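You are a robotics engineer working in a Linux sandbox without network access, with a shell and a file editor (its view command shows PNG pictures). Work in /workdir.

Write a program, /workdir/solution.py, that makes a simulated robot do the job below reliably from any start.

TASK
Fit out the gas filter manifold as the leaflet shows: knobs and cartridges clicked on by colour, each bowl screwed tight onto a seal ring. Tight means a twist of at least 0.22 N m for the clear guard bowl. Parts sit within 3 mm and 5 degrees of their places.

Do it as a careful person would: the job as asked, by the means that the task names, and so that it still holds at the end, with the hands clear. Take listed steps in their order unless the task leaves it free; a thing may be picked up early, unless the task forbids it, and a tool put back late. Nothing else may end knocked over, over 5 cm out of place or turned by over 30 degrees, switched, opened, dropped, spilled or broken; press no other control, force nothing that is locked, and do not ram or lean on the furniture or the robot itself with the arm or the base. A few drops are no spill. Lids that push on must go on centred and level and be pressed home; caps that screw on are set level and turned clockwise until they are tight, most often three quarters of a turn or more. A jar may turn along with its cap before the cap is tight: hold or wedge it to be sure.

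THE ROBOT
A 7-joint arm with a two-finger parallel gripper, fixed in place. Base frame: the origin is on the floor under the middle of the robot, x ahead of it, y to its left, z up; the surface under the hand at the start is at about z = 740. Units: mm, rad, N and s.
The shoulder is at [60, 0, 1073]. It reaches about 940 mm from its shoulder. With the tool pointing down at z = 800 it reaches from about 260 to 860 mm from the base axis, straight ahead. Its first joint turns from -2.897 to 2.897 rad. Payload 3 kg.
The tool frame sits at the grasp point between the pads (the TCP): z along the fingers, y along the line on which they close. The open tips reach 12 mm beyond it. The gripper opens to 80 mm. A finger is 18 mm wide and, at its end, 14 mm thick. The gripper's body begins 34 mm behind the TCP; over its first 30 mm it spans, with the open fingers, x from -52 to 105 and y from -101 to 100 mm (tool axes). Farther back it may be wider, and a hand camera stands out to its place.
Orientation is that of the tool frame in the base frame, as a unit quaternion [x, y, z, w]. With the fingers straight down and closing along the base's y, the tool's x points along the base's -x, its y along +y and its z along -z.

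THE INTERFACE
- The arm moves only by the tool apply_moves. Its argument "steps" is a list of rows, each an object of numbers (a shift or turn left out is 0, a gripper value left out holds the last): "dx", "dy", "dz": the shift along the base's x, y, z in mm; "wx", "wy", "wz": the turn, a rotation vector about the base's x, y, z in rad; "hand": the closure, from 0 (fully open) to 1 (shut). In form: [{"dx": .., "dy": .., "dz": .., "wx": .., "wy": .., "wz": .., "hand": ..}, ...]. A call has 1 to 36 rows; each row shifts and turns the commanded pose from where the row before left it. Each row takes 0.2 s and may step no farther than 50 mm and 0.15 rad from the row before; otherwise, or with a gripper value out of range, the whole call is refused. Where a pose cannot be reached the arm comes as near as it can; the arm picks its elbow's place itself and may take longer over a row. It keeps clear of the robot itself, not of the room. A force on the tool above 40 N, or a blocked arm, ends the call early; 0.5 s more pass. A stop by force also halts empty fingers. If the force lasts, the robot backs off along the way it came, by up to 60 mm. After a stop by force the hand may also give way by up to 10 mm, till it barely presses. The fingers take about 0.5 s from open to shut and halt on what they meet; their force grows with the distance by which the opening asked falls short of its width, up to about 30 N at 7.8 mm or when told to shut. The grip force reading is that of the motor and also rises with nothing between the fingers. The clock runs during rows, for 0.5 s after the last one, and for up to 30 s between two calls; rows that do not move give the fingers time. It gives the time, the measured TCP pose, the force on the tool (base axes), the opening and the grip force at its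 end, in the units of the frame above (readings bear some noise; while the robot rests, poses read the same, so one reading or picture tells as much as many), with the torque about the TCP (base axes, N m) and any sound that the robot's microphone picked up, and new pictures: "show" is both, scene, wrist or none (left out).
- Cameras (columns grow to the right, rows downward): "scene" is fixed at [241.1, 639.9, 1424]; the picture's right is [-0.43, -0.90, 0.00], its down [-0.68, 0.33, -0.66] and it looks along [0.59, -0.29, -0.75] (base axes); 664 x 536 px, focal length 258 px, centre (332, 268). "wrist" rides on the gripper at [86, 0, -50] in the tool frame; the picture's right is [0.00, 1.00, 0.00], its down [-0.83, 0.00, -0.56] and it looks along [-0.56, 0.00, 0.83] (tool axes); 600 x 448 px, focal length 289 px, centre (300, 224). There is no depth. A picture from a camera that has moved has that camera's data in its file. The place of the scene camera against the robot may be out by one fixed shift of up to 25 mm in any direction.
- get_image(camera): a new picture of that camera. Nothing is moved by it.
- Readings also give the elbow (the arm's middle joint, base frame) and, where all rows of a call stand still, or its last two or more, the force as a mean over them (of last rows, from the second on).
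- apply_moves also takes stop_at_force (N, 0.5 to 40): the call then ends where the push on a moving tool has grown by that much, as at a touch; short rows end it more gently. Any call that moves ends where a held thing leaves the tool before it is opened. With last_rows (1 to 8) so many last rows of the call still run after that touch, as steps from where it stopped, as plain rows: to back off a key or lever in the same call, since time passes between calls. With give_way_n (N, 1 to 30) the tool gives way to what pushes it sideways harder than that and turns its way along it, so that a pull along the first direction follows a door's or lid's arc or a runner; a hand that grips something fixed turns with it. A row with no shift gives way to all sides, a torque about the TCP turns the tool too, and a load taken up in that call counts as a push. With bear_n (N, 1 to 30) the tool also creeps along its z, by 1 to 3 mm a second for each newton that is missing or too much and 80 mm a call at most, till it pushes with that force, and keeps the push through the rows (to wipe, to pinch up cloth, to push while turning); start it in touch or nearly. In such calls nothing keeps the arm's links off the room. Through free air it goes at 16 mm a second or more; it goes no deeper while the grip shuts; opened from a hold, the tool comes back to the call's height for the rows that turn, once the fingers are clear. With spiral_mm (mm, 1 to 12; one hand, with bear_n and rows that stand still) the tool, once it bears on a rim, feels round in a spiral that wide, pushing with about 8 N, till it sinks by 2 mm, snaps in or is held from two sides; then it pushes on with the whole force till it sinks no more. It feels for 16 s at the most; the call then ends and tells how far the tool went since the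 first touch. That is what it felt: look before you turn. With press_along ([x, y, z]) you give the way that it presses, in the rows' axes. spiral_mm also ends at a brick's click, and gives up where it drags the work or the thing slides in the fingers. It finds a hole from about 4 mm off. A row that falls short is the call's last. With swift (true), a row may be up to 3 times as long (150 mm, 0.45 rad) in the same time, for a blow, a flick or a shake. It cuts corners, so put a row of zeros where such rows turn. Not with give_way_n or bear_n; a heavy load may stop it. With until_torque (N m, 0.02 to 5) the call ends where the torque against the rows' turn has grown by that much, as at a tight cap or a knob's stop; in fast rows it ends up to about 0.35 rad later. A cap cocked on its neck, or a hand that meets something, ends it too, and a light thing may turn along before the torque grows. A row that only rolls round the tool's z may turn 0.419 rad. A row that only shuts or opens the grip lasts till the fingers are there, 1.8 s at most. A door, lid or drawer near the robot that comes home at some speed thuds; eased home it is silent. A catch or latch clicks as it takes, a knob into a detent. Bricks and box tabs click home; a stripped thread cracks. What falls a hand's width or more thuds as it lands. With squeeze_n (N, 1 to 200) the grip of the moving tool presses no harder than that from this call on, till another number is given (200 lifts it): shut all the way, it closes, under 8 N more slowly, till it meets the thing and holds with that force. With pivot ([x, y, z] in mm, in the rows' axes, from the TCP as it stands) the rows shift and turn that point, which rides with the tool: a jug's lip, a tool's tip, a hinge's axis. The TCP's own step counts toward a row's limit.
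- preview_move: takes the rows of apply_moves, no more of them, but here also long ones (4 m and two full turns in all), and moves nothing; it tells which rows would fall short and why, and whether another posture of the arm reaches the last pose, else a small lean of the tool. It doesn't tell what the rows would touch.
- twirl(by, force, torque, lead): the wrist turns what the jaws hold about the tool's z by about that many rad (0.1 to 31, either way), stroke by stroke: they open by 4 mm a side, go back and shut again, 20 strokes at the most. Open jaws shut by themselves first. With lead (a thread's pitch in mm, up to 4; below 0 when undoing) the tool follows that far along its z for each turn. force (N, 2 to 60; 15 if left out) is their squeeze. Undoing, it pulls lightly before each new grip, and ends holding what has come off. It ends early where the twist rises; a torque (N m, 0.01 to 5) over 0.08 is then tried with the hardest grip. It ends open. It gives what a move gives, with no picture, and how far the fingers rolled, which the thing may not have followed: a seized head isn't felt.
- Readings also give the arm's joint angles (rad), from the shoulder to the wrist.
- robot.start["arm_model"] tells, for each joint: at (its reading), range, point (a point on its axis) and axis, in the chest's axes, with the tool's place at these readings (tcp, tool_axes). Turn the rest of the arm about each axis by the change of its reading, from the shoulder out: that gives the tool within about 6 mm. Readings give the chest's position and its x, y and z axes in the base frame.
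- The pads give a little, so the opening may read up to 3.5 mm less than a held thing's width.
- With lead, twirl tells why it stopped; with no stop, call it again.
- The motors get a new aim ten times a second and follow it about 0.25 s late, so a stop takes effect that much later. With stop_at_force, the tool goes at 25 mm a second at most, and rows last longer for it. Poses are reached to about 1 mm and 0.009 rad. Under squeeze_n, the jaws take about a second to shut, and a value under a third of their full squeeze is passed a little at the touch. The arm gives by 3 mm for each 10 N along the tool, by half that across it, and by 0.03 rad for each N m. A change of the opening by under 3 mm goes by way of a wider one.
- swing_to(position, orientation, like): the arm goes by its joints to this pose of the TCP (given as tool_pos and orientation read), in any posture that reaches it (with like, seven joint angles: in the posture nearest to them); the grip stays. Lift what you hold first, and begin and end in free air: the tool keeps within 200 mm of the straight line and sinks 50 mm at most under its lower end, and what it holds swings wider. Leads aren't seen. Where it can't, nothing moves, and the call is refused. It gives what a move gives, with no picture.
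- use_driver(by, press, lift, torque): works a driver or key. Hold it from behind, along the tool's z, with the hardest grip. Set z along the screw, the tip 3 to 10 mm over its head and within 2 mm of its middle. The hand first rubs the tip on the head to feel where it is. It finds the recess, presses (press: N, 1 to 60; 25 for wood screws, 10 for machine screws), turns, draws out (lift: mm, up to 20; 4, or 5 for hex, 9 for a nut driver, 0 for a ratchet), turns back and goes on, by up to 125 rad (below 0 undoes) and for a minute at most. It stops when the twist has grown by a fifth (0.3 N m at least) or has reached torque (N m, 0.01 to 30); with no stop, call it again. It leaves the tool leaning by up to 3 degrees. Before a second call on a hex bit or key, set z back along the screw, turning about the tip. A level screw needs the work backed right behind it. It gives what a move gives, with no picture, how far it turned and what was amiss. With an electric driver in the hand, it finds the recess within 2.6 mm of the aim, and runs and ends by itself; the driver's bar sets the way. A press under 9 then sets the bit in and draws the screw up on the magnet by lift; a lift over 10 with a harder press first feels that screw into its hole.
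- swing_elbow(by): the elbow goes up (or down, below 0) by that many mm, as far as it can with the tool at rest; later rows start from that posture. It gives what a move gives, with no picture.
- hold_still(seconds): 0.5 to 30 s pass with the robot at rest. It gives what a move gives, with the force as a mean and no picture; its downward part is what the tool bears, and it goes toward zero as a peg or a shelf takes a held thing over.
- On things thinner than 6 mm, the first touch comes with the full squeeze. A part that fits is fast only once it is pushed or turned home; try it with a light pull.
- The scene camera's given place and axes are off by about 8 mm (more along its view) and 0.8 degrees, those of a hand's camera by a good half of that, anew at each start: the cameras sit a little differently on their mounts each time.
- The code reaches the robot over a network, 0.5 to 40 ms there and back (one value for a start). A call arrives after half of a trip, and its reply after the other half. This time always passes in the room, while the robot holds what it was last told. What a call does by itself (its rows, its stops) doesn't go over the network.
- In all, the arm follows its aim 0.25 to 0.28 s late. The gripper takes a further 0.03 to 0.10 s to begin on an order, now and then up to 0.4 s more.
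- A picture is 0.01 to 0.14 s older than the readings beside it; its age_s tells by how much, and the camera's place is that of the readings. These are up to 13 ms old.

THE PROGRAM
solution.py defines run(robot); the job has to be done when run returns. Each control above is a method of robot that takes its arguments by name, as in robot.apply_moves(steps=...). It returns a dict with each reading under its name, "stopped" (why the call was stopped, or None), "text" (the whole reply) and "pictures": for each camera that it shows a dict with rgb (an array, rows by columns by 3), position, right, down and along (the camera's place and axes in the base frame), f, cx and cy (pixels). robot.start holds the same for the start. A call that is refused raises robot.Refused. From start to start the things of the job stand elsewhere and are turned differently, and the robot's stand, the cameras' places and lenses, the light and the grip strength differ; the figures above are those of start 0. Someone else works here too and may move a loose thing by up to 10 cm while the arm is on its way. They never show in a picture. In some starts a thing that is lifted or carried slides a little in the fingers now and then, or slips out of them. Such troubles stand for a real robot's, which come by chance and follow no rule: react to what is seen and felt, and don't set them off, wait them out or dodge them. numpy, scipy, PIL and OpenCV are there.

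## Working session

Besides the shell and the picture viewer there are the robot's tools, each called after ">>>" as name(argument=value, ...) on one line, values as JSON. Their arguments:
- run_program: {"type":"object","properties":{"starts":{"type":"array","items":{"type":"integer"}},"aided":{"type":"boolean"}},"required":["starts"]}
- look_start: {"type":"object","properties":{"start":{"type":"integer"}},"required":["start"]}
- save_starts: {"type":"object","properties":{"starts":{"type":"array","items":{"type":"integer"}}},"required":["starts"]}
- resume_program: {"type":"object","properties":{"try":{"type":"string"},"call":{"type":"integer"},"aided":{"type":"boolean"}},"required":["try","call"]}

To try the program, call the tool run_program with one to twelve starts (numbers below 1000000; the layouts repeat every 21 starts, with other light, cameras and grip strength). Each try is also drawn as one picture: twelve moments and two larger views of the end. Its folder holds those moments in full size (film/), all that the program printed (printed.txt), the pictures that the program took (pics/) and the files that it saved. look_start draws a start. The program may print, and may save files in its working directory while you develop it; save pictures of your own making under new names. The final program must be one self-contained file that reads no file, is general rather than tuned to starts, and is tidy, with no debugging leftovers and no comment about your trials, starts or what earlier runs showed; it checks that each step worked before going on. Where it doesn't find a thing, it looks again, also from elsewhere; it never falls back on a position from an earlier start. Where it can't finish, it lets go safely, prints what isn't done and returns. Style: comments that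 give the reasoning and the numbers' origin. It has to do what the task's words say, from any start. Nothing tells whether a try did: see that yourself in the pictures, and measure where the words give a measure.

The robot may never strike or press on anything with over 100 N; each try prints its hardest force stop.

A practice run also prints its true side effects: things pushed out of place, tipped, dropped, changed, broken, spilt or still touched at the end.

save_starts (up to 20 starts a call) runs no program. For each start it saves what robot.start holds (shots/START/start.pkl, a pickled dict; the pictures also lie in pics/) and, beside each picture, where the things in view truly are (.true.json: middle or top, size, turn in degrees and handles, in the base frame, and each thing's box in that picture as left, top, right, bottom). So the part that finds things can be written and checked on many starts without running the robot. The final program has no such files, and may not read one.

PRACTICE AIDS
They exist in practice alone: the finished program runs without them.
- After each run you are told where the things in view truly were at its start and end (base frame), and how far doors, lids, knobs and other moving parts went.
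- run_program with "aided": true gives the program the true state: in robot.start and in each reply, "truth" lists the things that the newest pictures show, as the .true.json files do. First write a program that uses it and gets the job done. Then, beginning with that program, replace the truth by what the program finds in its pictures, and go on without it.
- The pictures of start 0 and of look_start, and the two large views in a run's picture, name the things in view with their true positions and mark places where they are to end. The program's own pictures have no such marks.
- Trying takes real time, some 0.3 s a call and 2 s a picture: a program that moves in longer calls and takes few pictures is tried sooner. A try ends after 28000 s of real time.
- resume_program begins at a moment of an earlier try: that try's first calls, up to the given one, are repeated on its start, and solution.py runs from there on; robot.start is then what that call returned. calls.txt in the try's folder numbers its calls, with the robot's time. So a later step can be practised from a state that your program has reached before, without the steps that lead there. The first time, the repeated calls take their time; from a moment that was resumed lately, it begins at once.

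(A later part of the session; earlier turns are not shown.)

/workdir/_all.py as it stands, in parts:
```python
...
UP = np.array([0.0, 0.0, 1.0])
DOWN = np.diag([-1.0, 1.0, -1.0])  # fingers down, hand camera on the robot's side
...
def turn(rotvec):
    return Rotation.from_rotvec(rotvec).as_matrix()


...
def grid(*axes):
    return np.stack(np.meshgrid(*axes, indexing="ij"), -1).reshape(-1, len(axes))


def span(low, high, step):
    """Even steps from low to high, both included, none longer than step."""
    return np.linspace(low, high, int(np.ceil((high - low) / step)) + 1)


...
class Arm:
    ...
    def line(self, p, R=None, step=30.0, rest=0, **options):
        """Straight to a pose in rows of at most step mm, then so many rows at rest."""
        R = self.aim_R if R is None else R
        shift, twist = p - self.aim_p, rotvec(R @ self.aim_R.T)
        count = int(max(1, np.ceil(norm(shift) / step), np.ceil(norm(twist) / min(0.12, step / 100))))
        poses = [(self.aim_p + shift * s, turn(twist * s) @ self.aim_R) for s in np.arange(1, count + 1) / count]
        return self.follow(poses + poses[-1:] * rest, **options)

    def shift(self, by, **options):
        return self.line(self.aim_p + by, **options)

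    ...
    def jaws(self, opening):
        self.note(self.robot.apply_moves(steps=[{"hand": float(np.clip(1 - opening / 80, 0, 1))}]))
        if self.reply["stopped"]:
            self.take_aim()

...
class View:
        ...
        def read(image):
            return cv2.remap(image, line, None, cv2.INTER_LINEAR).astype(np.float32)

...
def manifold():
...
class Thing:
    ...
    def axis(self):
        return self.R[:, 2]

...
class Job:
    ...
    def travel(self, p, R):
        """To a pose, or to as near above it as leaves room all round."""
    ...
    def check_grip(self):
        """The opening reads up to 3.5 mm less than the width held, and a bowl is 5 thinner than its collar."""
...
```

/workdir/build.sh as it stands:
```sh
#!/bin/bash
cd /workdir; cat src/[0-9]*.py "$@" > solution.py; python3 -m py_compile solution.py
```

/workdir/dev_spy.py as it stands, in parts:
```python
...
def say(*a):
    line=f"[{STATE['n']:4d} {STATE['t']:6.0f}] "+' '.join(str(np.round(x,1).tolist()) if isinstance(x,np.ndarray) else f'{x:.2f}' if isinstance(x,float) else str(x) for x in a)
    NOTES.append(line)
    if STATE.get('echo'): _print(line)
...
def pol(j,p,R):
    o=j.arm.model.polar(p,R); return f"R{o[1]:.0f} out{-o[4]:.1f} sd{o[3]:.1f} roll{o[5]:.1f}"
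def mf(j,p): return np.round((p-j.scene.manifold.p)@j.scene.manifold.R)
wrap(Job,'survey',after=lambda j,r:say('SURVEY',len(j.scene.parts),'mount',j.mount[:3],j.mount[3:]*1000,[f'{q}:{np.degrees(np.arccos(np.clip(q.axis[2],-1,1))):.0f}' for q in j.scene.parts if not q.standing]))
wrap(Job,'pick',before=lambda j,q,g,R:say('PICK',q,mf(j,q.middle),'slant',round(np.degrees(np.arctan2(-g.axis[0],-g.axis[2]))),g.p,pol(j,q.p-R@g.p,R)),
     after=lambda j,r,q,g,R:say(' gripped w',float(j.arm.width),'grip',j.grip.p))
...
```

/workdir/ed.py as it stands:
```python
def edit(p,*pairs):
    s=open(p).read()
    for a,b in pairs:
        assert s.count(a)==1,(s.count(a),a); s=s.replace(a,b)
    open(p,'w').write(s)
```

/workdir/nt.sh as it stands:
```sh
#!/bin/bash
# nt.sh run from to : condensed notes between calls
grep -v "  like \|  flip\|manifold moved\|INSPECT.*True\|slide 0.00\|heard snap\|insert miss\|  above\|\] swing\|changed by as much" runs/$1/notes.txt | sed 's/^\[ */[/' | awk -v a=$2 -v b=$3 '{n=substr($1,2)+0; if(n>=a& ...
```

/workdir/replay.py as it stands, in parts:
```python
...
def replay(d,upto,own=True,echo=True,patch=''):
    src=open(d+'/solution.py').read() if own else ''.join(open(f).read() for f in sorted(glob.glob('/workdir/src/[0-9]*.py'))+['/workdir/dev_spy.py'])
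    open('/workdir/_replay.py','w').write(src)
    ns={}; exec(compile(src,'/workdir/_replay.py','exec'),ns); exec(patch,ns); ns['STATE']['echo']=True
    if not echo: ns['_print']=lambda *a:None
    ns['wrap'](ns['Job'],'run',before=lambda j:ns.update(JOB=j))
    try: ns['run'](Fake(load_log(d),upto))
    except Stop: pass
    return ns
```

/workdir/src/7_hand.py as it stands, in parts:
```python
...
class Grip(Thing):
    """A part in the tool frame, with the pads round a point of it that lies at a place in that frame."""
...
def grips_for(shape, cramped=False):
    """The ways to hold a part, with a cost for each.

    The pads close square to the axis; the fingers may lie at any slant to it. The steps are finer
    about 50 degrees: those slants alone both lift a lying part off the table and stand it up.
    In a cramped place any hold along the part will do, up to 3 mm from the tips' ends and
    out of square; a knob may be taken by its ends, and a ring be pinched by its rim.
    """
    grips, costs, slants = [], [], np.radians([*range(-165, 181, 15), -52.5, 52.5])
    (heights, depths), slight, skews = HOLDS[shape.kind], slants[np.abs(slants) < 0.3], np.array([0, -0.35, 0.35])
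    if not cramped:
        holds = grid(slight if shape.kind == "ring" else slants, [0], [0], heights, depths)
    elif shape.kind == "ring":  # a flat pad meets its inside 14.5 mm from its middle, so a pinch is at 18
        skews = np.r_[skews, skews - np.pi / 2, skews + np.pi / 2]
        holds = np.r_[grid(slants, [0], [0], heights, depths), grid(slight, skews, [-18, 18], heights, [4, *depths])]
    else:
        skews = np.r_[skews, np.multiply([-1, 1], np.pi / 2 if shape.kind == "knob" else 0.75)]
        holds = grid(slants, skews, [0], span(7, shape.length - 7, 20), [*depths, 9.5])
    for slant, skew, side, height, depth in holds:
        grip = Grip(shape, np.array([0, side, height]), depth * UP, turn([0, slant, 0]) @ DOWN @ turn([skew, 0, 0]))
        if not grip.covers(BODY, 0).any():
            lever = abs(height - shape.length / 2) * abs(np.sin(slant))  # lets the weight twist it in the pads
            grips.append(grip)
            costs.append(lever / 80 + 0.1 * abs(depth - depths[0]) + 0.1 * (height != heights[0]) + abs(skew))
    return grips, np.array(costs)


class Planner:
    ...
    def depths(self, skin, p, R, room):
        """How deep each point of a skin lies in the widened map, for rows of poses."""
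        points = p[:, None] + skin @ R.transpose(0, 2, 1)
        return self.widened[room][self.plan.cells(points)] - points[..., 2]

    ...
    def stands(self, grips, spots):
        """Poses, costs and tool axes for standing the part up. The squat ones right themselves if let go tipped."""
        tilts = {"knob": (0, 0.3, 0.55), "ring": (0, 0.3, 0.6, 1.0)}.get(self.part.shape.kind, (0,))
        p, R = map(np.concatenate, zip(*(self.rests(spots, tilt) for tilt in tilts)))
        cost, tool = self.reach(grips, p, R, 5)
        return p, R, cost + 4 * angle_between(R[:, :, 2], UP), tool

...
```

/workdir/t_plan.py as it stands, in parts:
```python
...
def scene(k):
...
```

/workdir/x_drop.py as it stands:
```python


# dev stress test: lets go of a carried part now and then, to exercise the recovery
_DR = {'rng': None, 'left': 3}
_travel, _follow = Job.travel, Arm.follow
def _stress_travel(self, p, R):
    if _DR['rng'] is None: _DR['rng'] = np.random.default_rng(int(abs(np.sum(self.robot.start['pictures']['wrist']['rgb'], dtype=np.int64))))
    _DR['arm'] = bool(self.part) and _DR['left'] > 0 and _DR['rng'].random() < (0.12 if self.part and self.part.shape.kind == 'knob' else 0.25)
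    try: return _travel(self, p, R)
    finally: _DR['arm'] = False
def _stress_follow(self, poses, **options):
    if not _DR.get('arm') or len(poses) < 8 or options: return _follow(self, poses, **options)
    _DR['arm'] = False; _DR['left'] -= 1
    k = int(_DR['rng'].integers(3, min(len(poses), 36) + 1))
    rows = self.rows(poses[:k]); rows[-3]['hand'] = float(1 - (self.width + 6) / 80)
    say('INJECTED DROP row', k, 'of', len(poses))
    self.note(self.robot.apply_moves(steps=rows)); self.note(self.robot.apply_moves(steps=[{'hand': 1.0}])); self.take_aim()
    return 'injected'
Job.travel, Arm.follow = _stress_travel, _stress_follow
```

```bash
cd /workdir && cat > /tmp/e4.py <<'EOF'
from ed import edit
edit('src/7_hand.py',
('''        holds = grid(slight if shape.kind == "ring" else slants, [0], [0], heights, depths)
''','''        holds = grid(slight if shape.kind == "ring" else slants, [0], [0], heights, [0], depths)
'''),
('''        holds = np.r_[grid(slants, [0], [0], heights, depths), grid(slight, skews, [-18, 18], heights, [4, *depths])]
''','''        holds = np.r_[grid(slants, [0], [0], heights, [0, -5, 5], depths),
                      grid(slight, skews, [-18, 18], heights, [0], [4, *depths])]
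'''),
('''span(7, shape.length - 7, 20), [*depths, 9.5])
    for slant, skew, side, height, depth in holds:
        grip = Grip(shape, np.array([0, side, height]), depth * UP, turn([0, slant, 0]) @ DOWN @ turn([skew, 0, 0]))
''','''span(7, shape.length - 7, 20), [0], [*depths, 9.5])
    for slant, skew, side, height, across, depth in holds:
        grip = Grip(shape, (0, side, height), (across, 0, depth), turn([0, slant, 0]) @ DOWN @ turn([skew, 0, 0]))
'''),
('''            costs.append(lever / 80 + 0.1 * abs(depth - depths[0]) + 0.1 * (height != heights[0]) + abs(skew))
''','''            costs.append(lever / 80 + abs(skew) + (np.hypot(across, depth - depths[0]) + (height != heights[0])) / 10)
'''),
('''"ring": (0, 0.3, 0.6, 1.0)}''','''"ring": (0, 0.3, 0.6, 1.35)}'''))
EOF
python3 -c "import sys; sys.path.insert(0,'/workdir'); exec(open('/tmp/e4.py').read())"; ./build.sh; awk 'length>120{print FILENAME": "FNR}' src/*; python3 t_ring2.py | cut -c1-170
```

```text
[-62, -20, 20] 64 180 cramped 0.6
   point (0, np.float64(0.0), np.float64(2.0)) place [-5.   0.  11.7] axis [ 0.79  0.   -0.61] open 56 width 43.0 tool z [ 0.23 -0.3  -0.93] y [-0.17  0.92 -0.34]
   goal stand [408.36 359.64 746.35] [-0.   -0.3   0.96] tool z [-0.   -0.58 -0.82] 0.3
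[-62, -44, 20] 64 180 cramped 0.5
   point (0, np.float64(-18.0), np.float64(2.0)) place [0.  0.  9.5] axis [-0.09  0.94 -0.33] open 17 width 4 tool z [-0.12  0.02 -0.99] y [-0.99 -0.09  0.11]
   goal stand [410.05 358.07 760.98] [-0.85  0.49  0.22] tool z [-0.19  0.11 -0.98] 0.2
[-62, 0, 20] 64 180 cramped 0.5
   point (0, np.float64(0.0), np.float64(2.0)) place [-5.   0.  11.7] axis [ 0.79  0.   -0.61] open 56 width 43.0 tool z [ 0.23 -0.3  -0.93] y [-0.17  0.92 -0.34]
   goal stand [408.36 359.64 746.35] [-0.   -0.3   0.96] tool z [-0.   -0.58 -0.82] 0.3
[-60, -44, 21.5] 85 180 cramped 0.6
   point (0, np.float64(-18.0), np.float64(2.0)) place [0.  0.  8.3] axis [ 0.  1. -0.] open 17 width 4 tool z [-0.09 -0.13 -0.99] y [-1.    0.    0.09]
   goal stand [410.05 358.07 760.98] [-0.85  0.49  0.22] tool z [-0.19  0.11 -0.98] 0.2
[62, -44, 20] 64 0 cramped 0.6
   point (0, np.float64(-18.0), np.float64(2.0)) place [ 0.   0.  11.7] axis [-0.24  0.34 -0.91] open 20 width 7.0 tool z [-0.64  0.11 -0.76] y [ 0.56  0.75 -0.36]
   goal stand [408.36 359.05 740.  ] [0. 0. 1.] tool z [-0.25 -0.07 -0.97] 0.5
[68, 0, 17] 45 0 cramped 0.6
   point (0, np.float64(0.0), np.float64(2.0)) place [ 5.   0.  11.7] axis [-0.5   0.   -0.87] open 56 width 43.0 tool z [-0.26  0.   -0.97] y [-0.  1.  0.]
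   goal stand [408.87 359.34 746.35] [-0.26 -0.15  0.96] tool z [-0.19 -0.11 -0.98] 0.4
[-68, 0, 17] 45 180 cramped 0.6
   point (0, np.float64(0.0), np.float64(2.0)) place [-5.   0.   9.5] axis [ 0.79  0.   -0.61] open 56 width 43.0 tool z [-0.13  0.   -0.99] y [0. 1. 0.]
   goal stand [408.36 359.64 746.35] [-0.   -0.3   0.96] tool z [-0.   -0.58 -0.82] 0.3
[-20, 140, 20] 64 90 cramped 0.6
   point (0, np.float64(0.0), np.float64(2.0)) place [ 5.   0.  11.7] axis [-0.79  0.   -0.61] open 56 width 43.0 tool z [ 0.3  -0.23 -0.93] y [-0.92  0.17 -0.34]
   goal stand [409.33 359.61 752.14] [-0.49 -0.28  0.83] tool z [-0.27 -0.16 -0.95] 0.2
[-79, 0, 2] 0 0 cramped 0.8
   point (0, np.float64(0.0), np.float64(2.0)) place [-5.   0.  11.7] axis [ 0.  0. -1.] open 56 width 43.0 tool z [ 0.  0. -1.] y [-0.01  1.    0.  ]
   goal stand [408.36 359.05 740.  ] [0. 0. 1.] tool z [ 0.  0. -1.] 0.4
[79, 0, 2] 0 0 normal 0.6
   point (0, np.float64(0.0), np.float64(2.0)) place [ 0.   0.  11.7] axis [ 0.  0. -1.] open 56 width 43.0 tool z [ 0.  0. -1.] y [-0.01  1.    0.  ]
   goal stand [408.36 359.05 740.  ] [0. 0. 1.] tool z [ 0.  0. -1.] 0.5
[-36, 44, 28] 0 0 normal 0.5
   point (0, np.float64(0.0), np.float64(2.0)) place [ 0.   0.  11.7] axis [ 0.  0. -1.] open 56 width 43.0 tool z [ 0.  0. -1.] y [-0.97  0.25  0.  ]
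   goal stand [408.36 359.05 740.  ] [0. 0. 1.] tool z [ 0.  0. -1.] 0.5
[-36, 3, 28] 0 0 normal 0.5
   point (0, np.float64(0.0), np.float64(2.0)) place [ 0.   0.  11.7] axis [ 0.  0. -1.] open 56 width 43.0 tool z [ 0.  0. -1.] y [-0.51  0.86  0.  ]
   goal stand [408.36 359.05 740.  ] [0. 0. 1.] tool z [ 0.  0. -1.] 0.5
[25, 44, 28] 0 0 normal 0.5
   point (0, np.float64(0.0), np.float64(2.0)) place [ 0.   0.  11.7] axis [ 0.  0. -1.] open 56 width 43.0 tool z [ 0.  0. -1.] y [-1.   -0.01  0.  ]
   goal stand [408.36 359.05 740.  ] [0. 0. 1.] tool z [ 0.  0. -1.] 0.5
[-5, 157, 2] 0 0 cramped 0.8
   point (0, np.float64(18.0), np.float64(2.0)) place [ 0.   0.  11.7] axis [ 0.  0. -1.] open 20 width 7.0 tool z [ 0.  0. -1.] y [-0.97  0.25  0.  ]
   goal stand [408.36 359.05 740.  ] [0. 0. 1.] tool z [ 0.  0. -1.] 0.5
[20, 30, 34] 17 90 normal 2.7
   point (0, np.float64(0.0), np.float64(2.0)) place [0.  0.  8.3] axis [ 0.  0. -1.] open 56 width 43.0 tool z [-0.   -0.29 -0.96] y [-1.  0.  0.]
   goal stand [408.36 359.05 740.  ] [0. 0. 1.] tool z [ 0.  0. -1.] 0.4
[-30, 20, 42] 35 90 normal 1.4
   point (0, np.float64(0.0), np.float64(2.0)) place [ 0.   0.  11.7] axis [-0.26  0.   -0.97] open 56 width 43.0 tool z [-0.   -0.34 -0.94] y [-1.  0.  0.]
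   goal stand [408.36 359.05 740.  ] [0. 0. 1.] tool z [-0.22 -0.13 -0.97] 0.4
[20, 5, 41] 10 135 normal 3.2
   point (0, np.float64(0.0), np.float64(2.0)) place [ 0.   0.  11.7] axis [ 0.26  0.   -0.97] open 56 width 43.0 tool z [-0.1   0.01 -0.99] y [ 0.5   0.86 -0.04]
   goal stand [408.36 359.05 740.  ] [0. 0. 1.] tool z [-0.18 -0.18 -0.97] 0.4
[-150, 0, 21.5] 90 0 cramped 1.1
   point (0, np.float64(0.0), np.float64(2.0)) place [0.  0.  8.3] axis [-0.97  0.   -0.26] open 56 width 43.0 tool z [-0.26  0.   -0.97] y [-0.  1.  0.]
   goal stand [407.38 357.36 760.98] [0.49 0.85 0.22] tool z [-0.02 -0.04 -1.  ] 0.1
```

```bash
cd /workdir && cat > x_ring.py <<'EOF'


# dev stress test (aided runs only): lets rings fall about the manifold, to exercise the recovery
_DR = {'rng': None, 'left': 4}
_put, _fit_all = Job.put, Job.fit_all
def _stress_put(self, kind):
    if 'truth' not in self.robot.start: return _put(self, kind)
    if _DR['rng'] is None: _DR['rng'] = np.random.default_rng(int(abs(np.sum(self.robot.start['pictures']['wrist']['rgb'], dtype=np.int64))))
    g, arm = _DR['rng'], self.arm
    if self.part.shape.kind == 'ring' and self.part.standing and self.grip.width > 40 and abs(self.grip.p[0]) < 2.5 and _DR['left'] and g.random() < 0.7:
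        _DR['left'] -= 1
        x = g.choice([g.uniform(-75, -55), g.uniform(-45, 45), g.uniform(-20, 10), g.uniform(55, 75)])
        at = self.scene.manifold.at(x, g.uniform(-135, 135), 68)
        R = self.scene.manifold.R @ DOWN
        self.travel(at + 30 * UP, R); arm.line(at, R, step=8, stop_at_force=4)
        say('INJECTED DROP', mf(self, at))
        arm.jaws(52); arm.shift(40 * UP); arm.jaws(0)
        self.check_grip()
    return _put(self, kind)
def _stress_fit_all(self, kinds):
    if 'truth' in self.robot.start and len(kinds) > 2: return
    return _fit_all(self, kinds)
Job.put, Job.fit_all = _stress_put, _stress_fit_all
EOF
python3 - <<'EOF'
import sys; sys.path.insert(0,'/workdir')
from ed import edit
edit('/workdir/dev_spy.py',("g.p,pol(j,q.p-R@g.p,R)),","'skew',float(g.axis[1]),np.array(g.point,float),g.at(*g.point),pol(j,q.p-R@g.p,R)),"))
edit('/workdir/x_drop.py',("_DR['arm'] = bool(self.part) and","_DR['arm'] = 'truth' in self.robot.start and bool(self.part) and"))
EOF
./build.sh dev_spy.py x_ring.py && cp -r src v/src_033
```

```text
(no output)
```

>>> run_program(starts=[212,213,214,215,216,217,218,219], aided=true)

```text
start 212: the program ran to its end; ended at 694 s after 477 calls; force stops 0; side effects: none; picture: runs/033_start212/film.png
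truly, at the start (base frame, mm): black seal ring middle [482.0, 544.0, 760.0], turned -90.0 degrees; black seal ring middle [482.0, 470.0, 760.0], turned -90.0 degrees; black seal ring middle [482.0, 396.0, 760.0], turned -90.0 degrees; blue valve knob middle [440.0, -143.0, 758.0], turned 92.0 degrees; blue oil cartridge middle [644.0, -194.0, 787.0], turned -88.0 degrees; clear guard bowl middle [631.0, 533.0, 799.0], turned 157.0 degrees; orange valve knob middle [433.0, -88.0, 758.0], turned -143.0 degrees; orange water cartridge middle [635.0, -240.0, 787.0], turned -116.0 degrees; clear guard bowl middle [655.0, 434.0, 799.0], turned -24.0 degrees; green valve knob middle [504.0, -320.0, 748.0], turned 167.0 degrees; green oxygen cartridge middle [641.0, -85.0, 787.0], turned -102.0 degrees; clear guard bowl middle [566.0, 396.0, 809.0], turned -90.0 degrees; filter manifold middle [560.0, 160.0, 764.0], turned -90.0 degrees; cartridge board middle [465.0, -141.0, 749.0], turned -98.0 degrees
truly, at the end (base frame, mm): black seal ring middle [584.0, 248.0, 768.0], turned -120.0 degrees; black seal ring middle [585.0, 160.0, 768.0], turned 180.0 degrees; black seal ring middle [584.0, 72.0, 768.0], turned 96.0 degrees; blue valve knob middle [523.0, 248.0, 781.0], turned 136.0 degrees; blue oil cartridge middle [644.0, -194.0, 787.0], turned -88.0 degrees; clear guard bowl middle [631.0, 533.0, 799.0], turned 157.0 degrees; orange valve knob middle [524.0, 160.0, 781.0], turned -52.0 degrees; orange water cartridge middle [635.0, -240.0, 787.0], turned -116.0 degrees; clear guard bowl middle [655.0, 434.0, 799.0], turned -24.0 degrees; green valve knob middle [524.0, 72.0, 781.0], turned -148.0 degrees; green oxygen cartridge middle [641.0, -85.0, 787.0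], turned -102.0 degrees; clear guard bowl middle [566.0, 396.0, 809.0], turned -90.0 degrees; filter manifold middle [560.0, 160.0, 764.0], turned -90.0 degrees; cartridge board middle [465.0, -141.0, 749.0], turned -98.0 degrees; gas filter leaflet middle [855.0, -77.0, 873.0], turned -88.0 degrees; bowl board middle [520.0, 470.0, 751.0], turned -90.0 degrees
Done: all knobs, rings, cartridges and bowls are fitted.

start 213: the program ran to its end; ended at 860 s after 569 calls; force stops 0; side effects: none; picture: runs/033_start213/film.png
truly, at the start (base frame, mm): black seal ring middle [482.0, 544.0, 760.0], turned -90.0 degrees; black seal ring middle [482.0, 470.0, 760.0], turned -90.0 degrees; black seal ring middle [482.0, 396.0, 760.0], turned -90.0 degrees; blue valve knob middle [486.0, -128.0, 758.0], turned 77.0 degrees; blue oil cartridge middle [628.0, -112.0, 787.0], turned 97.0 degrees; clear guard bowl middle [658.0, 547.0, 799.0], turned -5.0 degrees; orange valve knob middle [425.0, -88.0, 754.0], turned 155.0 degrees; orange water cartridge middle [545.0, -182.0, 797.0], turned -73.0 degrees; clear guard bowl middle [683.0, 490.0, 761.0], turned -88.0 degrees; green valve knob middle [518.0, -291.0, 748.0], turned 167.0 degrees; green oxygen cartridge middle [569.0, -49.0, 797.0], turned 160.0 degrees; clear guard bowl middle [602.0, 408.0, 809.0], turned -94.0 degrees; bowl board middle [520.0, 470.0, 751.0], turned -90.0 degrees; filter manifold middle [560.0, 160.0, 764.0], turned -90.0 degrees
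truly, at the end (base frame, mm): black seal ring middle [584.0, 248.0, 768.0], turned -105.0 degrees; black seal ring middle [584.0, 160.0, 768.0], turned 162.0 degrees; black seal ring middle [584.0, 72.0, 768.0], turned 9.0 degrees; blue valve knob middle [523.0, 248.0, 781.0], turned 32.0 degrees; blue oil cartridge middle [628.0, -112.0, 787.0], turned 97.0 degrees; clear guard bowl middle [658.0, 547.0, 799.0], turned -5.0 degrees; orange valve knob middle [523.0, 160.0, 781.0], turned -129.0 degrees; orange water cartridge middle [545.0, -182.0, 797.0], turned -73.0 degrees; clear guard bowl middle [683.0, 490.0, 761.0], turned -88.0 degrees; green valve knob middle [523.0, 72.0, 781.0], turned -81.0 degrees; green oxygen cartridge middle [411.0, 270.0, 787.0], turned -155.0 degrees; clear guard bowl middle [602.0, 408.0, 809.0], turned -94.0 degrees; filter manifold middle [559.0, 160.0, 764.0], turned -90.0 degrees; cartridge board middle [520.0, -150.0, 749.0], turned -90.0 degrees; gas filter leaflet middle [868.0, -66.0, 873.0], turned -100.0 degrees; bowl board middle [520.0, 470.0, 751.0], turned -90.0 degrees
Done: all knobs, rings, cartridges and bowls are fitted.

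start 214: the program ran to its end; ended at 1393 s after 1008 calls; force stops 0; side effects: none; picture: runs/033_start214/film.png
truly, at the start (base frame, mm): black seal ring middle [756.0, 28.0, 760.0], turned -130.0 degrees; black seal ring middle [708.0, -29.0, 760.0], turned -130.0 degrees; black seal ring middle [660.0, -85.0, 760.0], turned -130.0 degrees; blue valve knob middle [279.0, -499.0, 758.0], turned -119.0 degrees; blue oil cartridge middle [404.0, -612.0, 753.0], turned 46.0 degrees; clear guard bowl middle [924.0, -100.0, 762.0], turned 47.0 degrees; orange valve knob middle [281.0, -410.0, 758.0], turned 131.0 degrees; orange water cartridge middle [227.0, -629.0, 787.0], turned -10.0 degrees; clear guard bowl middle [772.0, -104.0, 809.0], turned -158.0 degrees; green valve knob middle [148.0, -508.0, 748.0], turned 148.0 degrees; green oxygen cartridge middle [353.0, -482.0, 797.0], turned 153.0 degrees; clear guard bowl middle [709.0, -156.0, 809.0], turned 140.0 degrees; cartridge board middle [297.0, -509.0, 749.0], turned -135.0 degrees; filter manifold middle [544.0, -318.0, 764.0], turned -135.0 degrees
truly, at the end (base frame, mm): black seal ring middle [562.0, -336.0, 768.0], turned -130.0 degrees; black seal ring middle [500.0, -398.0, 768.0], turned 77.0 degrees; black seal ring middle [579.0, -370.0, 761.0], turned -124.0 degrees; blue valve knob middle [581.0, -231.0, 781.0], turned 1.0 degrees; blue oil cartridge middle [404.0, -612.0, 753.0], turned 46.0 degrees; clear guard bowl middle [924.0, -100.0, 762.0], turned 47.0 degrees; orange valve knob middle [519.0, -293.0, 781.0], turned 161.0 degrees; orange water cartridge middle [227.0, -629.0, 787.0], turned -10.0 degrees; clear guard bowl middle [772.0,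 -104.0, 809.0], turned -158.0 degrees; green valve knob middle [457.0, -355.0, 781.0], turned 148.0 degrees; green oxygen cartridge middle [353.0, -482.0, 797.0], turned 153.0 degrees; clear guard bowl middle [709.0, -156.0, 809.0], turned 140.0 degrees; filter manifold middle [544.0, -318.0, 764.0], turned -135.0 degrees; cartridge board middle [297.0, -509.0, 749.0], turned -135.0 degrees; gas filter leaflet middle [608.0, -711.0, 873.0], turned -124.0 degrees
truly, parts that move: white sample mailer right front ear turns from 90 (shut) to 0 (open) degrees: -0 at the start, -0 to -0 on the way, -0 at the end; white sample mailer left front ear turns from 90 (shut) to 0 (open) degrees: -0 at the start, -0 to -0 on the way, -0 at the end; white sample mailer front wall turns from 90 (shut) to 0 (open) degrees: 0 at the start, 0 to 0 on the way, 0 at the end
Giving up: the tries at the rings are used up.

start 215: the program ran to its end; ended at 735 s after 505 calls; force stops 0; side effects: none; picture: runs/033_start215/film.png
truly, at the start (base frame, mm): black seal ring middle [20.0, 696.0, 760.0], turned -44.0 degrees; black seal ring middle [73.0, 644.0, 760.0], turned -44.0 degrees; black seal ring middle [127.0, 593.0, 760.0], turned -44.0 degrees; blue valve knob middle [488.0, 213.0, 758.0], turned -23.0 degrees; blue oil cartridge middle [641.0, 341.0, 787.0], turned -107.0 degrees; clear guard bowl middle [-12.0, 812.0, 761.0], turned -129.0 degrees; orange valve knob middle [429.0, 225.0, 748.0], turned 114.0 degrees; orange water cartridge middle [698.0, 310.0, 787.0], turned 11.0 degrees; clear guard bowl middle [179.0, 825.0, 799.0], turned 105.0 degrees; green valve knob middle [651.0, 123.0, 748.0], turned 132.0 degrees; green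 oxygen cartridge middle [582.0, 414.0, 753.0], turned 133.0 degrees; clear guard bowl middle [234.0, 747.0, 799.0], turned -108.0 degrees; cartridge board middle [526.0, 267.0, 749.0], turned -50.0 degrees; filter manifold middle [354.0, 509.0, 764.0], turned -45.0 degrees
truly, at the end (base frame, mm): black seal ring middle [309.0, 588.0, 768.0], turned -74.0 degrees; black seal ring middle [434.0, 464.0, 768.0], turned -74.0 degrees; black seal ring middle [371.0, 527.0, 768.0], turned 93.0 degrees; blue valve knob middle [266.0, 545.0, 781.0], turned 22.0 degrees; blue oil cartridge middle [641.0, 341.0, 787.0], turned -107.0 degrees; clear guard bowl middle [-12.0, 812.0, 761.0], turned -129.0 degrees; orange valve knob middle [328.0, 483.0, 781.0], turned 129.0 degrees; orange water cartridge middle [698.0, 310.0, 787.0], turned 11.0 degrees; clear guard bowl middle [179.0, 825.0, 799.0], turned 105.0 degrees; green valve knob middle [390.0, 421.0, 781.0], turned 162.0 degrees; green oxygen cartridge middle [582.0, 414.0, 753.0], turned 133.0 degrees; clear guard bowl middle [234.0, 747.0, 799.0], turned -108.0 degrees; filter manifold middle [353.0, 509.0, 764.0], turned -45.0 degrees; cartridge board middle [526.0, 267.0, 749.0], turned -50.0 degrees; gas filter leaflet middle [701.0, 596.0, 873.0], turned -56.0 degrees; bowl board middle [100.0, 671.0, 751.0], turned -44.0 degrees
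Done: all knobs, rings, cartridges and bowls are fitted.

start 216: the program ran to its end; ended at 1429 s after 996 calls; force stops 0; side effects: none; picture: runs/033_start216/film.png
truly, at the start (base frame, mm): black seal ring middle [515.0, 646.0, 760.0], turned -86.0 degrees; black seal ring middle [520.0, 572.0, 760.0], turned -86.0 degrees; black seal ring middle [525.0, 498.0, 760.0], turned -86.0 degrees; blue valve knob middle [532.0, -50.0, 758.0], turned -90.0 degrees; blue oil cartridge middle [610.0, -32.0, 797.0], turned -59.0 degrees; clear guard bowl middle [689.0, 607.0, 799.0], turned 149.0 degrees; orange valve knob middle [465.0, 28.0, 752.0], turned -89.0 degrees; orange water cartridge middle [600.0, -220.0, 787.0], turned -59.0 degrees; clear guard bowl middle [604.0, 578.0, 809.0], turned -86.0 degrees; green valve knob middle [564.0, -118.0, 758.0], turned 83.0 degrees; green oxygen cartridge middle [682.0, -2.0, 787.0], turned 43.0 degrees; clear guard bowl middle [683.0, 476.0, 799.0], turned -131.0 degrees; filter manifold middle [610.0, 260.0, 764.0], turned -90.0 degrees; cartridge board middle [570.0, -50.0, 749.0], turned -90.0 degrees
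truly, at the end (base frame, mm): black seal ring middle [635.0, 348.0, 768.0], turned -43.0 degrees; black seal ring middle [635.0, 260.0, 768.0], turned 134.0 degrees; black seal ring middle [635.0, 172.0, 768.0], turned 162.0 degrees; blue valve knob middle [574.0, 348.0, 781.0], turned 60.0 degrees; blue oil cartridge middle [610.0, -32.0, 797.0], turned -59.0 degrees; clear guard bowl middle [689.0, 607.0, 799.0], turned 149.0 degrees; orange valve knob middle [574.0, 260.0, 781.0], turned 105.0 degrees; orange water cartridge middle [600.0, -220.0, 787.0], turned -59.0 degrees; clear guard bowl middle [604.0, 578.0, 809.0], turned -86.0 degrees; green valve knob middle [574.0, 172.0, 781.0], turned -172.0 degrees; green oxygen cartridge middle [456.0, 372.0, 787.0], turned 88.0 degrees; clear guard bowl middle [683.0, 476.0, 799.0], turned -131.0 degrees; filter manifold middle [610.0, 260.0, 764.0], turned -90.0 degrees; cartridge board middle [570.0, -50.0, 749.0], turned -90.0 degrees; gas filter leaflet middle [960.0, 56.0, 873.0], turned -93.0 degrees; bowl board middle [558.0, 574.0, 751.0], turned -86.0 degrees
Done: all knobs, rings, cartridges and bowls are fitted.

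start 217: the program ran to its end; ended at 802 s after 545 calls; force stops 0; side effects: none; picture: runs/033_start217/film.png
truly, at the start (base frame, mm): black seal ring middle [527.0, 577.0, 760.0], turned -94.0 degrees; black seal ring middle [522.0, 503.0, 760.0], turned -94.0 degrees; black seal ring middle [518.0, 429.0, 760.0], turned -94.0 degrees; blue valve knob middle [446.0, -91.0, 748.0], turned 105.0 degrees; blue oil cartridge middle [603.0, -73.0, 797.0], turned 134.0 degrees; clear guard bowl middle [697.0, 638.0, 799.0], turned -115.0 degrees; orange valve knob middle [476.0, -25.0, 754.0], turned -162.0 degrees; orange water cartridge middle [616.0, -206.0, 797.0], turned -33.0 degrees; clear guard bowl middle [694.0, 568.0, 799.0], turned 99.0 degrees; green valve knob middle [462.0, -202.0, 748.0], turned 67.0 degrees; green oxygen cartridge middle [603.0, 3.0, 797.0], turned -66.0 degrees; clear guard bowl middle [670.0, 437.0, 799.0], turned -173.0 degrees; filter manifold middle [610.0, 210.0, 764.0], turned -90.0 degrees; cartridge board middle [570.0, -100.0, 749.0], turned -90.0 degrees; gas filter leaflet middle [887.0, 18.0, 873.0], turned -89.0 degrees
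truly, at the end (base frame, mm): black seal ring middle [634.0, 298.0, 768.0], turned -16.0 degrees; black seal ring middle [634.0, 210.0, 768.0], turned 73.0 degrees; black seal ring middle [634.0, 122.0, 768.0], turned -105.0 degrees; blue valve knob middle [573.0, 298.0, 781.0], turned 165.0 degrees; blue oil cartridge middle [603.0, -73.0, 797.0], turned 134.0 degrees; clear guard bowl middle [697.0, 638.0, 799.0], turned -115.0 degrees; orange valve knob middle [574.0, 210.0, 781.0], turned -62.0 degrees; orange water cartridge middle [616.0, -206.0, 797.0], turned -33.0 degrees; clear guard bowl middle [694.0, 568.0, 799.0], turned 99.0 degrees; green valve knob middle [574.0, 122.0, 781.0], turned 22.0 degrees; green oxygen cartridge middle [458.0, 302.0, 787.0], turned -36.0 degrees; clear guard bowl middle [670.0, 437.0, 799.0], turned -173.0 degrees; filter manifold middle [610.0, 210.0, 764.0], turned -90.0 degrees; gas filter leaflet middle [887.0, 18.0, 873.0], turned -89.0 degrees; cartridge board middle [570.0, -100.0, 749.0], turned -90.0 degrees; bowl board middle [560.0, 501.0, 751.0], turned -94.0 degrees
Done: all knobs, rings, cartridges and bowls are fitted.

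start 218: the program ran to its end; ended at 2565 s after 2017 calls; force stops 0; side effects: none; picture: runs/033_start218/film.png
truly, at the start (base frame, mm): blue valve knob middle [530.0, 238.0, 758.0], turned 73.0 degrees; blue oil cartridge middle [621.0, 280.0, 797.0], turned 149.0 degrees; clear guard bowl middle [90.0, 783.0, 809.0], turned 43.0 degrees; orange valve knob middle [403.0, 267.0, 753.0], turned 151.0 degrees; orange water cartridge middle [691.0, 275.0, 787.0], turned -105.0 degrees; clear guard bowl middle [191.0, 795.0, 799.0], turned 146.0 degrees; green valve knob middle [595.0, 140.0, 748.0], turned -149.0 degrees; green oxygen cartridge middle [522.0, 474.0, 753.0], turned -39.0 degrees; clear guard bowl middle [194.0, 653.0, 809.0], turned 27.0 degrees; cartridge board middle [544.0, 262.0, 749.0], turned -45.0 degrees; filter manifold middle [354.0, 509.0, 764.0], turned -45.0 degrees; gas filter leaflet middle [720.0, 548.0, 873.0], turned -45.0 degrees
truly, at the end (base frame, mm): black seal ring middle [150.0, 571.0, 759.0], turned -76.0 degrees; black seal ring middle [146.0, 600.0, 760.0], turned -47.0 degrees; blue valve knob middle [266.0, 546.0, 781.0], turned 118.0 degrees; blue oil cartridge middle [621.0, 280.0, 797.0], turned 149.0 degrees; clear guard bowl middle [90.0, 783.0, 809.0], turned 43.0 degrees; orange valve knob middle [328.0, 483.0, 781.0], turned -149.0 degrees; orange water cartridge middle [691.0, 275.0, 787.0], turned -105.0 degrees; clear guard bowl middle [191.0, 795.0, 799.0], turned 146.0 degrees; green valve knob middle [390.0, 421.0, 781.0], turned -58.0 degrees; green oxygen cartridge middle [187.0, 460.0, 753.0], turned 60.0 degrees; clear guard bowl middle [194.0, 653.0, 809.0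], turned 27.0 degrees; bowl board middle [123.0, 680.0, 751.0], turned -47.0 degrees; teal t-shirt middle [507.0, 918.0, 794.0]; white laundry tub middle [516.0, 912.0, 777.0], turned -45.0 degrees; filter manifold middle [353.0, 509.0, 764.0], turned -45.0 degrees
truly, parts that move: white sample mailer right outer wall turns from 90 (shut) to 0 (open) degrees: -0 at the start, -0 to -0 on the way, -0 at the end; white sample mailer right inner wall turns from 90 (shut) to 0 (open) degrees: 0 at the start, 0 to 0 on the way, 0 at the end; white sample mailer right front ear turns from 90 (shut) to 0 (open) degrees: -0 at the start, -0 to -0 on the way, -0 at the end; white sample mailer left front ear turns from 90 (shut) to 0 (open) degrees: -0 at the start, -0 to -0 on the way, -0 at the end; white sample mailer front wall turns from 90 (shut) to 0 (open) degrees: 0 at the start, 0 to 0 on the way, 0 at the end
Giving up: the tries at the rings are used up.

start 219: the program ran to its end; ended at 1293 s after 979 calls; force stops 0; side effects: none; picture: runs/033_start219/film.png
truly, at the start (base frame, mm): black seal ring middle [531.0, 603.0, 760.0], turned -90.0 degrees; black seal ring middle [531.0, 529.0, 760.0], turned -90.0 degrees; black seal ring middle [531.0, 455.0, 760.0], turned -90.0 degrees; blue valve knob middle [490.0, -122.0, 758.0], turned -92.0 degrees; blue oil cartridge middle [640.0, -98.0, 797.0], turned -3.0 degrees; clear guard bowl middle [675.0, 666.0, 799.0], turned 47.0 degrees; orange valve knob middle [474.0, -24.0, 753.0], turned 49.0 degrees; orange water cartridge middle [625.0, -234.0, 787.0], turned 137.0 degrees; clear guard bowl middle [685.0, 511.0, 799.0], turned 79.0 degrees; green valve knob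 middle [571.0, -236.0, 748.0], turned -66.0 degrees; green oxygen cartridge middle [648.0, -45.0, 797.0], turned -79.0 degrees; clear guard bowl middle [618.0, 487.0, 809.0], turned -96.0 degrees; filter manifold middle [610.0, 210.0, 764.0], turned -90.0 degrees; cartridge board middle [570.0, -100.0, 749.0], turned -90.0 degrees
truly, at the end (base frame, mm): black seal ring middle [635.0, 210.0, 768.0], turned 107.0 degrees; black seal ring middle [635.0, 122.0, 768.0], turned -165.0 degrees; black seal ring middle [578.0, 204.0, 781.0], turned 117.0 degrees; blue valve knob middle [574.0, 298.0, 781.0], turned -48.0 degrees; blue oil cartridge middle [640.0, -98.0, 797.0], turned -3.0 degrees; clear guard bowl middle [675.0, 666.0, 799.0], turned 47.0 degrees; orange valve knob middle [574.0, 210.0, 781.0], turned 76.0 degrees; orange water cartridge middle [625.0, -234.0, 787.0], turned 137.0 degrees; clear guard bowl middle [685.0, 511.0, 799.0], turned 79.0 degrees; green valve knob middle [574.0, 122.0, 781.0], turned 54.0 degrees; green oxygen cartridge middle [648.0, -45.0, 797.0], turned -79.0 degrees; clear guard bowl middle [618.0, 487.0, 809.0], turned -96.0 degrees; filter manifold middle [610.0, 210.0, 764.0], turned -90.0 degrees; cartridge board middle [570.0, -100.0, 749.0], turned -90.0 degrees; gas filter leaflet middle [905.0, -19.0, 873.0], turned -79.0 degrees; bowl board middle [569.0, 529.0, 751.0], turned -90.0 degrees
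Giving up: the tries at the rings are used up.
```

```bash
cd /workdir; for s in 214 219; do echo "=== $s"; n=$(grep -m1 "INJECTED" runs/033_start$s/notes.txt | sed 's/^\[ *//' | cut -d' ' -f1); ./nt.sh 033_start$s $n 2000 | grep -v "held\|HUNT\|GOAL seat" | head -75; done
```

```text
=== 214
[145 229] INJECTED DROP [-1, 94, 68]
[162 247] found ring [-3, 94, 34] False err [-0.6, -0.4, -0.7] tilt 19.10 / 19 missing 0
[162 247] PRINT Trying again: the ring is not in the fingers.
[174 264] PICK ring [-3, 94, 34] slant -15 skew 0.00 [0, 0, 2] [0, 0, 11.7] R602 out0.1 sd-0.0 roll-0.6
[184 284] gripped w 42.00 grip [-0.4, 0, 13.3]
[184 284] GOAL stand [-152, 116, 2] 0
[193 300] PICK ring [-151, 116, 2] slant 0 skew 0.00 [0, 0, 2] [0, 0, 11.7] R477 out0.0 sd0.0 roll0.0
[203 316] gripped w 41.70 grip [-0.2, 0, 13.4]
[207 325] INJECTED DROP [69, -11, 68]
[354 510] found bowl [114, 423, 22] False err [1.1, -1, 0] tilt 91.00 / 91 missing 1
[354 510] PRINT Trying again: the ring is not in the fingers.
[511 709] found bowl [114, 423, 22] False err [1.1, -1, 0] tilt 91.00 / 91 missing 1
[511 709] PICK ring [-91, 320, 20] slant 15 skew 0.00 [0, 0, 2] [0, 0, 11.7] R648 out0.1 sd-0.2 roll-1.3
[520 728] gripped w 41.80 grip [0.9, 0, 13.5]
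[524 739] INJECTED DROP [-69, -80, 68]
[662 906] found ring [-66, -82, 18] False err [-0.4, -0.4, -0.2] tilt 53.10 / 52 missing 1
[662 906] PRINT Trying again: the ring is not in the fingers.
[674 923] PICK ring [-66, -82, 18] slant -53 skew 0.00 [0, 0, 2] [-5, 0, 11.7] R498 out0.0 sd-0.0 roll-0.1
[683 940] gripped w 41.20 grip [-6.8, -0, 13.3]
[683 940] GOAL stand [-152, 116, 8] 17
[692 958] PICK ring [-152, 116, 2] slant 0 skew 0.00 [0, 0, 2] [0, 0, 11.7] R477 out0.0 sd0.0 roll0.0
[703 977] gripped w 41.90 grip [0.2, 0, 13]
[707 984] INJECTED DROP [-73, -65, 68]
[746 1026] found ring [-64, -68, 19] False err [0.2, -0.7, 0.1] tilt 58.30 / 57 missing 1
[746 1026] PRINT Trying again: the ring is not in the fingers.
[758 1038] PICK ring [-64, -68, 19] slant -60 skew 0.00 [0, 0, 2] [-5, 0, 11.7] R501 out0.0 sd0.3 roll-0.3
[769 1058] gripped w 40.90 grip [-6.3, 0, 12.9]
[769 1058] GOAL stand [-152, 116, 8] 17
[773 1066] PRINT Trying again: the ring has gone askew in the fingers.
[773 1066] GOAL stand [-152, 116, 8] 17
[794 1093] PICK ring [-152, 116, 2] slant 0 skew 0.00 [0, 0, 2] [0, 0, 11.7] R477 out0.0 sd0.0 roll0.0
[804 1111] gripped w 42.30 grip [-0.1, 0, 14.2]
[820 1138] SEATED ring
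[820 1138] PICK ring [-98, 394, 20] slant 0 skew 0.00 [0, 0, 2] [0, 0, 8.3] R696 out0.0 sd0.0 roll-0.8
[830 1156] gripped w 41.70 grip [0.6, -0, 10.2]
[850 1190] SEATED ring
[850 1190] PRINT Trying again: a ring is not to be found.
[863 1204] PRINT Trying again: a ring is not to be found.
[875 1220] PRINT Trying again: a ring is not to be found.
[887 1236] PRINT Trying again: a ring is not to be found.
[899 1251] PRINT Trying again: a ring is not to be found.
[911 1267] PRINT Trying again: a ring is not to be found.
[923 1282] PRINT Trying again: a ring is not to be found.
[935 1298] PRINT Trying again: a ring is not to be found.
[947 1313] PRINT Trying again: a ring is not to be found.
[959 1329] PRINT Trying again: a ring is not to be found.
[971 1344] PRINT Trying again: a ring is not to be found.
[983 1360] PRINT Trying again: a ring is not to be found.
[995 1376] PRINT Trying again: a ring is not to be found.
[1007 1391] PRINT Trying again: a ring is not to be found.
[1007 1391] PRINT Giving up: the tries at the rings are used up.
[1007 1391] PRINT Not done: the ring at the blue station.
[1007 1391] PRINT Not done: the cartridge at the green station.
[1007 1391] PRINT Not done: the cartridge at the orange station.
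[1007 1391] PRINT Not done: the cartridge at the blue station.
[1007 1391] PRINT Not done: the bowl at the green station.
[1007 1391] PRINT Not done: the bowl at the orange station.
[1007 1391] PRINT Not done: the bowl at the blue station.
[1008 1393] END real 1466.88
=== 219
[185 282] INJECTED DROP [-32, -8, 68]
[317 436] found orange knob [-36, -0, 40] True err [-0.3, 0.3, -0.5] tilt 0.00 / 0 missing 1
[317 436] PRINT Trying again: the ring is not in the fingers.
[462 618] found orange knob [-36, 0, 40] True err [-0.1, 0.3, -0.5] tilt 0.00 / 0 missing 1
[462 618] PICK ring [-80, 319, 20] slant -15 skew 0.00 [0, 0, 2] [0, 0, 11.7] R709 out-0.1 sd-0.2 roll1.0
[473 635] gripped w 40.50 grip [-0.4, 0, 13.1]
[489 665] SEATED ring
[611 816] found orange knob [-36, -0, 40] True err [-0, 0.5, -0.5] tilt 0.00 / 0 missing 1
[611 816] PICK ring [-79, 393, 20] slant 0 skew 0.00 [0, 0, 2] [0, 0, 8.3] R764 out0.0 sd0.0 roll0.7
[622 833] gripped w 41.90 grip [0.4, -0, 10.3]
[627 845] INJECTED DROP [-15, -43, 68]
[657 875] found ring [-17, -43, 28] True err [-0.5, 0.1, 0] tilt 0.00 / 0 missing 1
[657 875] PRINT Trying again: the ring is not in the fingers.
[669 888] PICK ring [-16, -43, 28] slant 0 skew 0.00 [0, 0, 2] [0, 0, 11.7] R559 out0.0 sd0.0 roll1.3
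[680 904] gripped w 42.00 grip [-0.3, 0, 13.6]
[684 912] INJECTED DROP [-6, 95, 68]
[714 942] found ring [-3, 95, 34] False err [0.7, -0.4, -1.4] tilt 19.50 / 19 missing 1
[714 942] PRINT Trying again: the ring is not in the fingers.
[726 956] PICK ring [-3, 95, 34] slant -15 skew 0.00 [0, 0, 2] [0, 0, 11.7] R626 out0.0 sd-0.1 roll-0.6
[736 976] gripped w 41.40 grip [-0.4, -0, 13.8]
[736 976] GOAL stand [-151, 20, 2] 0
[745 991] PICK ring [-149, 20, 2] slant 0 skew 0.00 [0, 0, 2] [0, 0, 11.7] R462 out0.0 sd0.0 roll0.0
[757 1008] gripped w 41.90 grip [0.7, 0, 13.4]
[773 1035] SEATED ring
[773 1035] PRINT Trying again: a ring is not to be found.
[786 1049] PRINT Trying again: a ring is not to be found.
[798 1064] PRINT Trying again: a ring is not to be found.
[810 1079] PRINT Trying again: a ring is not to be found.
[822 1094] PRINT Trying again: a ring is not to be found.
[834 1109] PRINT Trying again: a ring is not to be found.
[846 1124] PRINT Trying again: a ring is not to be found.
[858 1139] PRINT Trying again: a ring is not to be found.
[870 1154] PRINT Trying again: a ring is not to be found.
[882 1170] PRINT Trying again: a ring is not to be found.
[894 1185] PRINT Trying again: a ring is not to be found.
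[906 1200] PRINT Trying again: a ring is not to be found.
[918 1215] PRINT Trying again: a ring is not to be found.
[930 1230] PRINT Trying again: a ring is not to be found.
[942 1245] PRINT Trying again: a ring is not to be found.
[954 1260] PRINT Trying again: a ring is not to be found.
[966 1275] PRINT Trying again: a ring is not to be found.
[978 1291] PRINT Trying again: a ring is not to be found.
[978 1291] PRINT Giving up: the tries at the rings are used up.
[978 1291] PRINT Not done: the ring at the blue station.
[978 1291] PRINT Not done: the cartridge at the green station.
[978 1291] PRINT Not done: the cartridge at the orange station.
[978 1291] PRINT Not done: the cartridge at the blue station.
[978 1291] PRINT Not done: the bowl at the green station.
[978 1291] PRINT Not done: the bowl at the orange station.
[978 1291] PRINT Not done: the bowl at the blue station.
[979 1292] END real 1382.34
```

```bash
cd /workdir && for s in 218; do echo "=== $s"; n=$(grep -m1 "INJECTED" runs/033_start$s/notes.txt | sed 's/^\[ *//' | cut -d' ' -f1); ./nt.sh 033_start$s $n 2100 | grep -v "held\|HUNT\|GOAL seat" | head -110 | cut -c1-140; done
```

```text
=== 218
[351 520] INJECTED DROP [56, -61, 68]
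[374 545] found ring [86, -61, 2] True err [-0.1, -0.4, 0] tilt 0.00 / 180 missing 0
[374 545] PRINT Trying again: the ring is not in the fingers.
[386 561] PICK ring [86, -61, 2] slant 0 skew 0.00 [0, 0, 2] [0, 0, 11.7] R660 out0.0 sd0.0 roll-0.1
[396 579] gripped w 40.60 grip [0.1, -0, 13.8]
[400 588] INJECTED DROP [-16, -30, 68]
[417 606] found ring [-17, -31, 28] True err [-0.4, -0.4, 0] tilt 0.00 / 180 missing 0
[417 606] PRINT Trying again: the ring is not in the fingers.
[429 622] PICK ring [-17, -31, 28] slant 0 skew 0.00 [0, 0, 2] [0, 0, 11.7] R564 out0.0 sd0.0 roll1.4
[438 636] gripped w 40.80 grip [0.4, -0, 13.4]
[457 665] SEATED ring
[540 764] found ring [-99, 188, 19] False err [4.3, -28.8, -0.6] tilt 23.50 / 0 missing 0
[622 863] found ring [-99, 188, 20] False err [4.1, -28.9, -0.4] tilt 23.10 / 0 missing 0
[704 965] found ring [-99, 188, 19] False err [4.3, -28.7, -0.7] tilt 23.30 / 0 missing 0
[786 1064] found ring [-99, 188, 19] False err [4.3, -28.9, -0.7] tilt 23.50 / 0 missing 0
[868 1166] found ring [-99, 188, 19] False err [4.1, -28.8, -0.6] tilt 23.50 / 0 missing 0
[950 1265] found ring [-99, 188, 20] False err [4.3, -28.9, -0.4] tilt 23.20 / 0 missing 0
[1032 1365] found ring [-99, 188, 19] False err [4.2, -28.6, -0.8] tilt 24.80 / 0 missing 0
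[1114 1467] found ring [-98, 188, 19] False err [4.4, -28.5, -1] tilt 25.40 / 0 missing 0
[1196 1566] found ring [-99, 188, 19] False err [4.5, -28.7, -0.8] tilt 23.90 / 0 missing 0
[1278 1669] found ring [-99, 188, 20] False err [4.1, -28.8, -0.3] tilt 22.90 / 0 missing 0
[1360 1771] found ring [-99, 188, 19] False err [4.2, -28.7, -0.6] tilt 23.30 / 0 missing 0
[1442 1870] found ring [-99, 188, 19] False err [0.1, 0.2, 0.5] tilt 23.60 / 21 missing 0
[1524 1969] found ring [-99, 188, 19] False err [4.3, -28.9, -0.5] tilt 23.50 / 0 missing 0
[1606 2069] found ring [-98, 188, 19] False err [4.5, -28.6, -1.3] tilt 25.30 / 0 missing 0
[1688 2168] found ring [-99, 188, 20] False err [4, -28.7, -0.1] tilt 22.70 / 0 missing 0
[1770 2266] found ring [-99, 188, 20] False err [4.3, -28.8, -0.4] tilt 22.80 / 0 missing 0
[1852 2364] found ring [-99, 188, 19] False err [4.2, -28.8, -0.7] tilt 23.60 / 0 missing 0
[1934 2465] found ring [-98, 188, 19] False err [4.5, -28.8, -0.7] tilt 24.20 / 0 missing 0
[2016 2563] found ring [-98, 188, 19] False err [4.6, -28.8, -1.4] tilt 24.80 / 0 missing 0
[2016 2563] PRINT Giving up: the tries at the rings are used up.
[2016 2563] PRINT Not done: the ring at the orange station.
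[2016 2563] PRINT Not done: the ring at the blue station.
[2016 2563] PRINT Not done: the cartridge at the green station.
[2016 2563] PRINT Not done: the cartridge at the orange station.
[2016 2563] PRINT Not done: the cartridge at the blue station.
[2016 2563] PRINT Not done: the bowl at the green station.
[2016 2563] PRINT Not done: the bowl at the orange station.
[2016 2563] PRINT Not done: the bowl at the blue station.
[2017 2565] END real 2859.13
```

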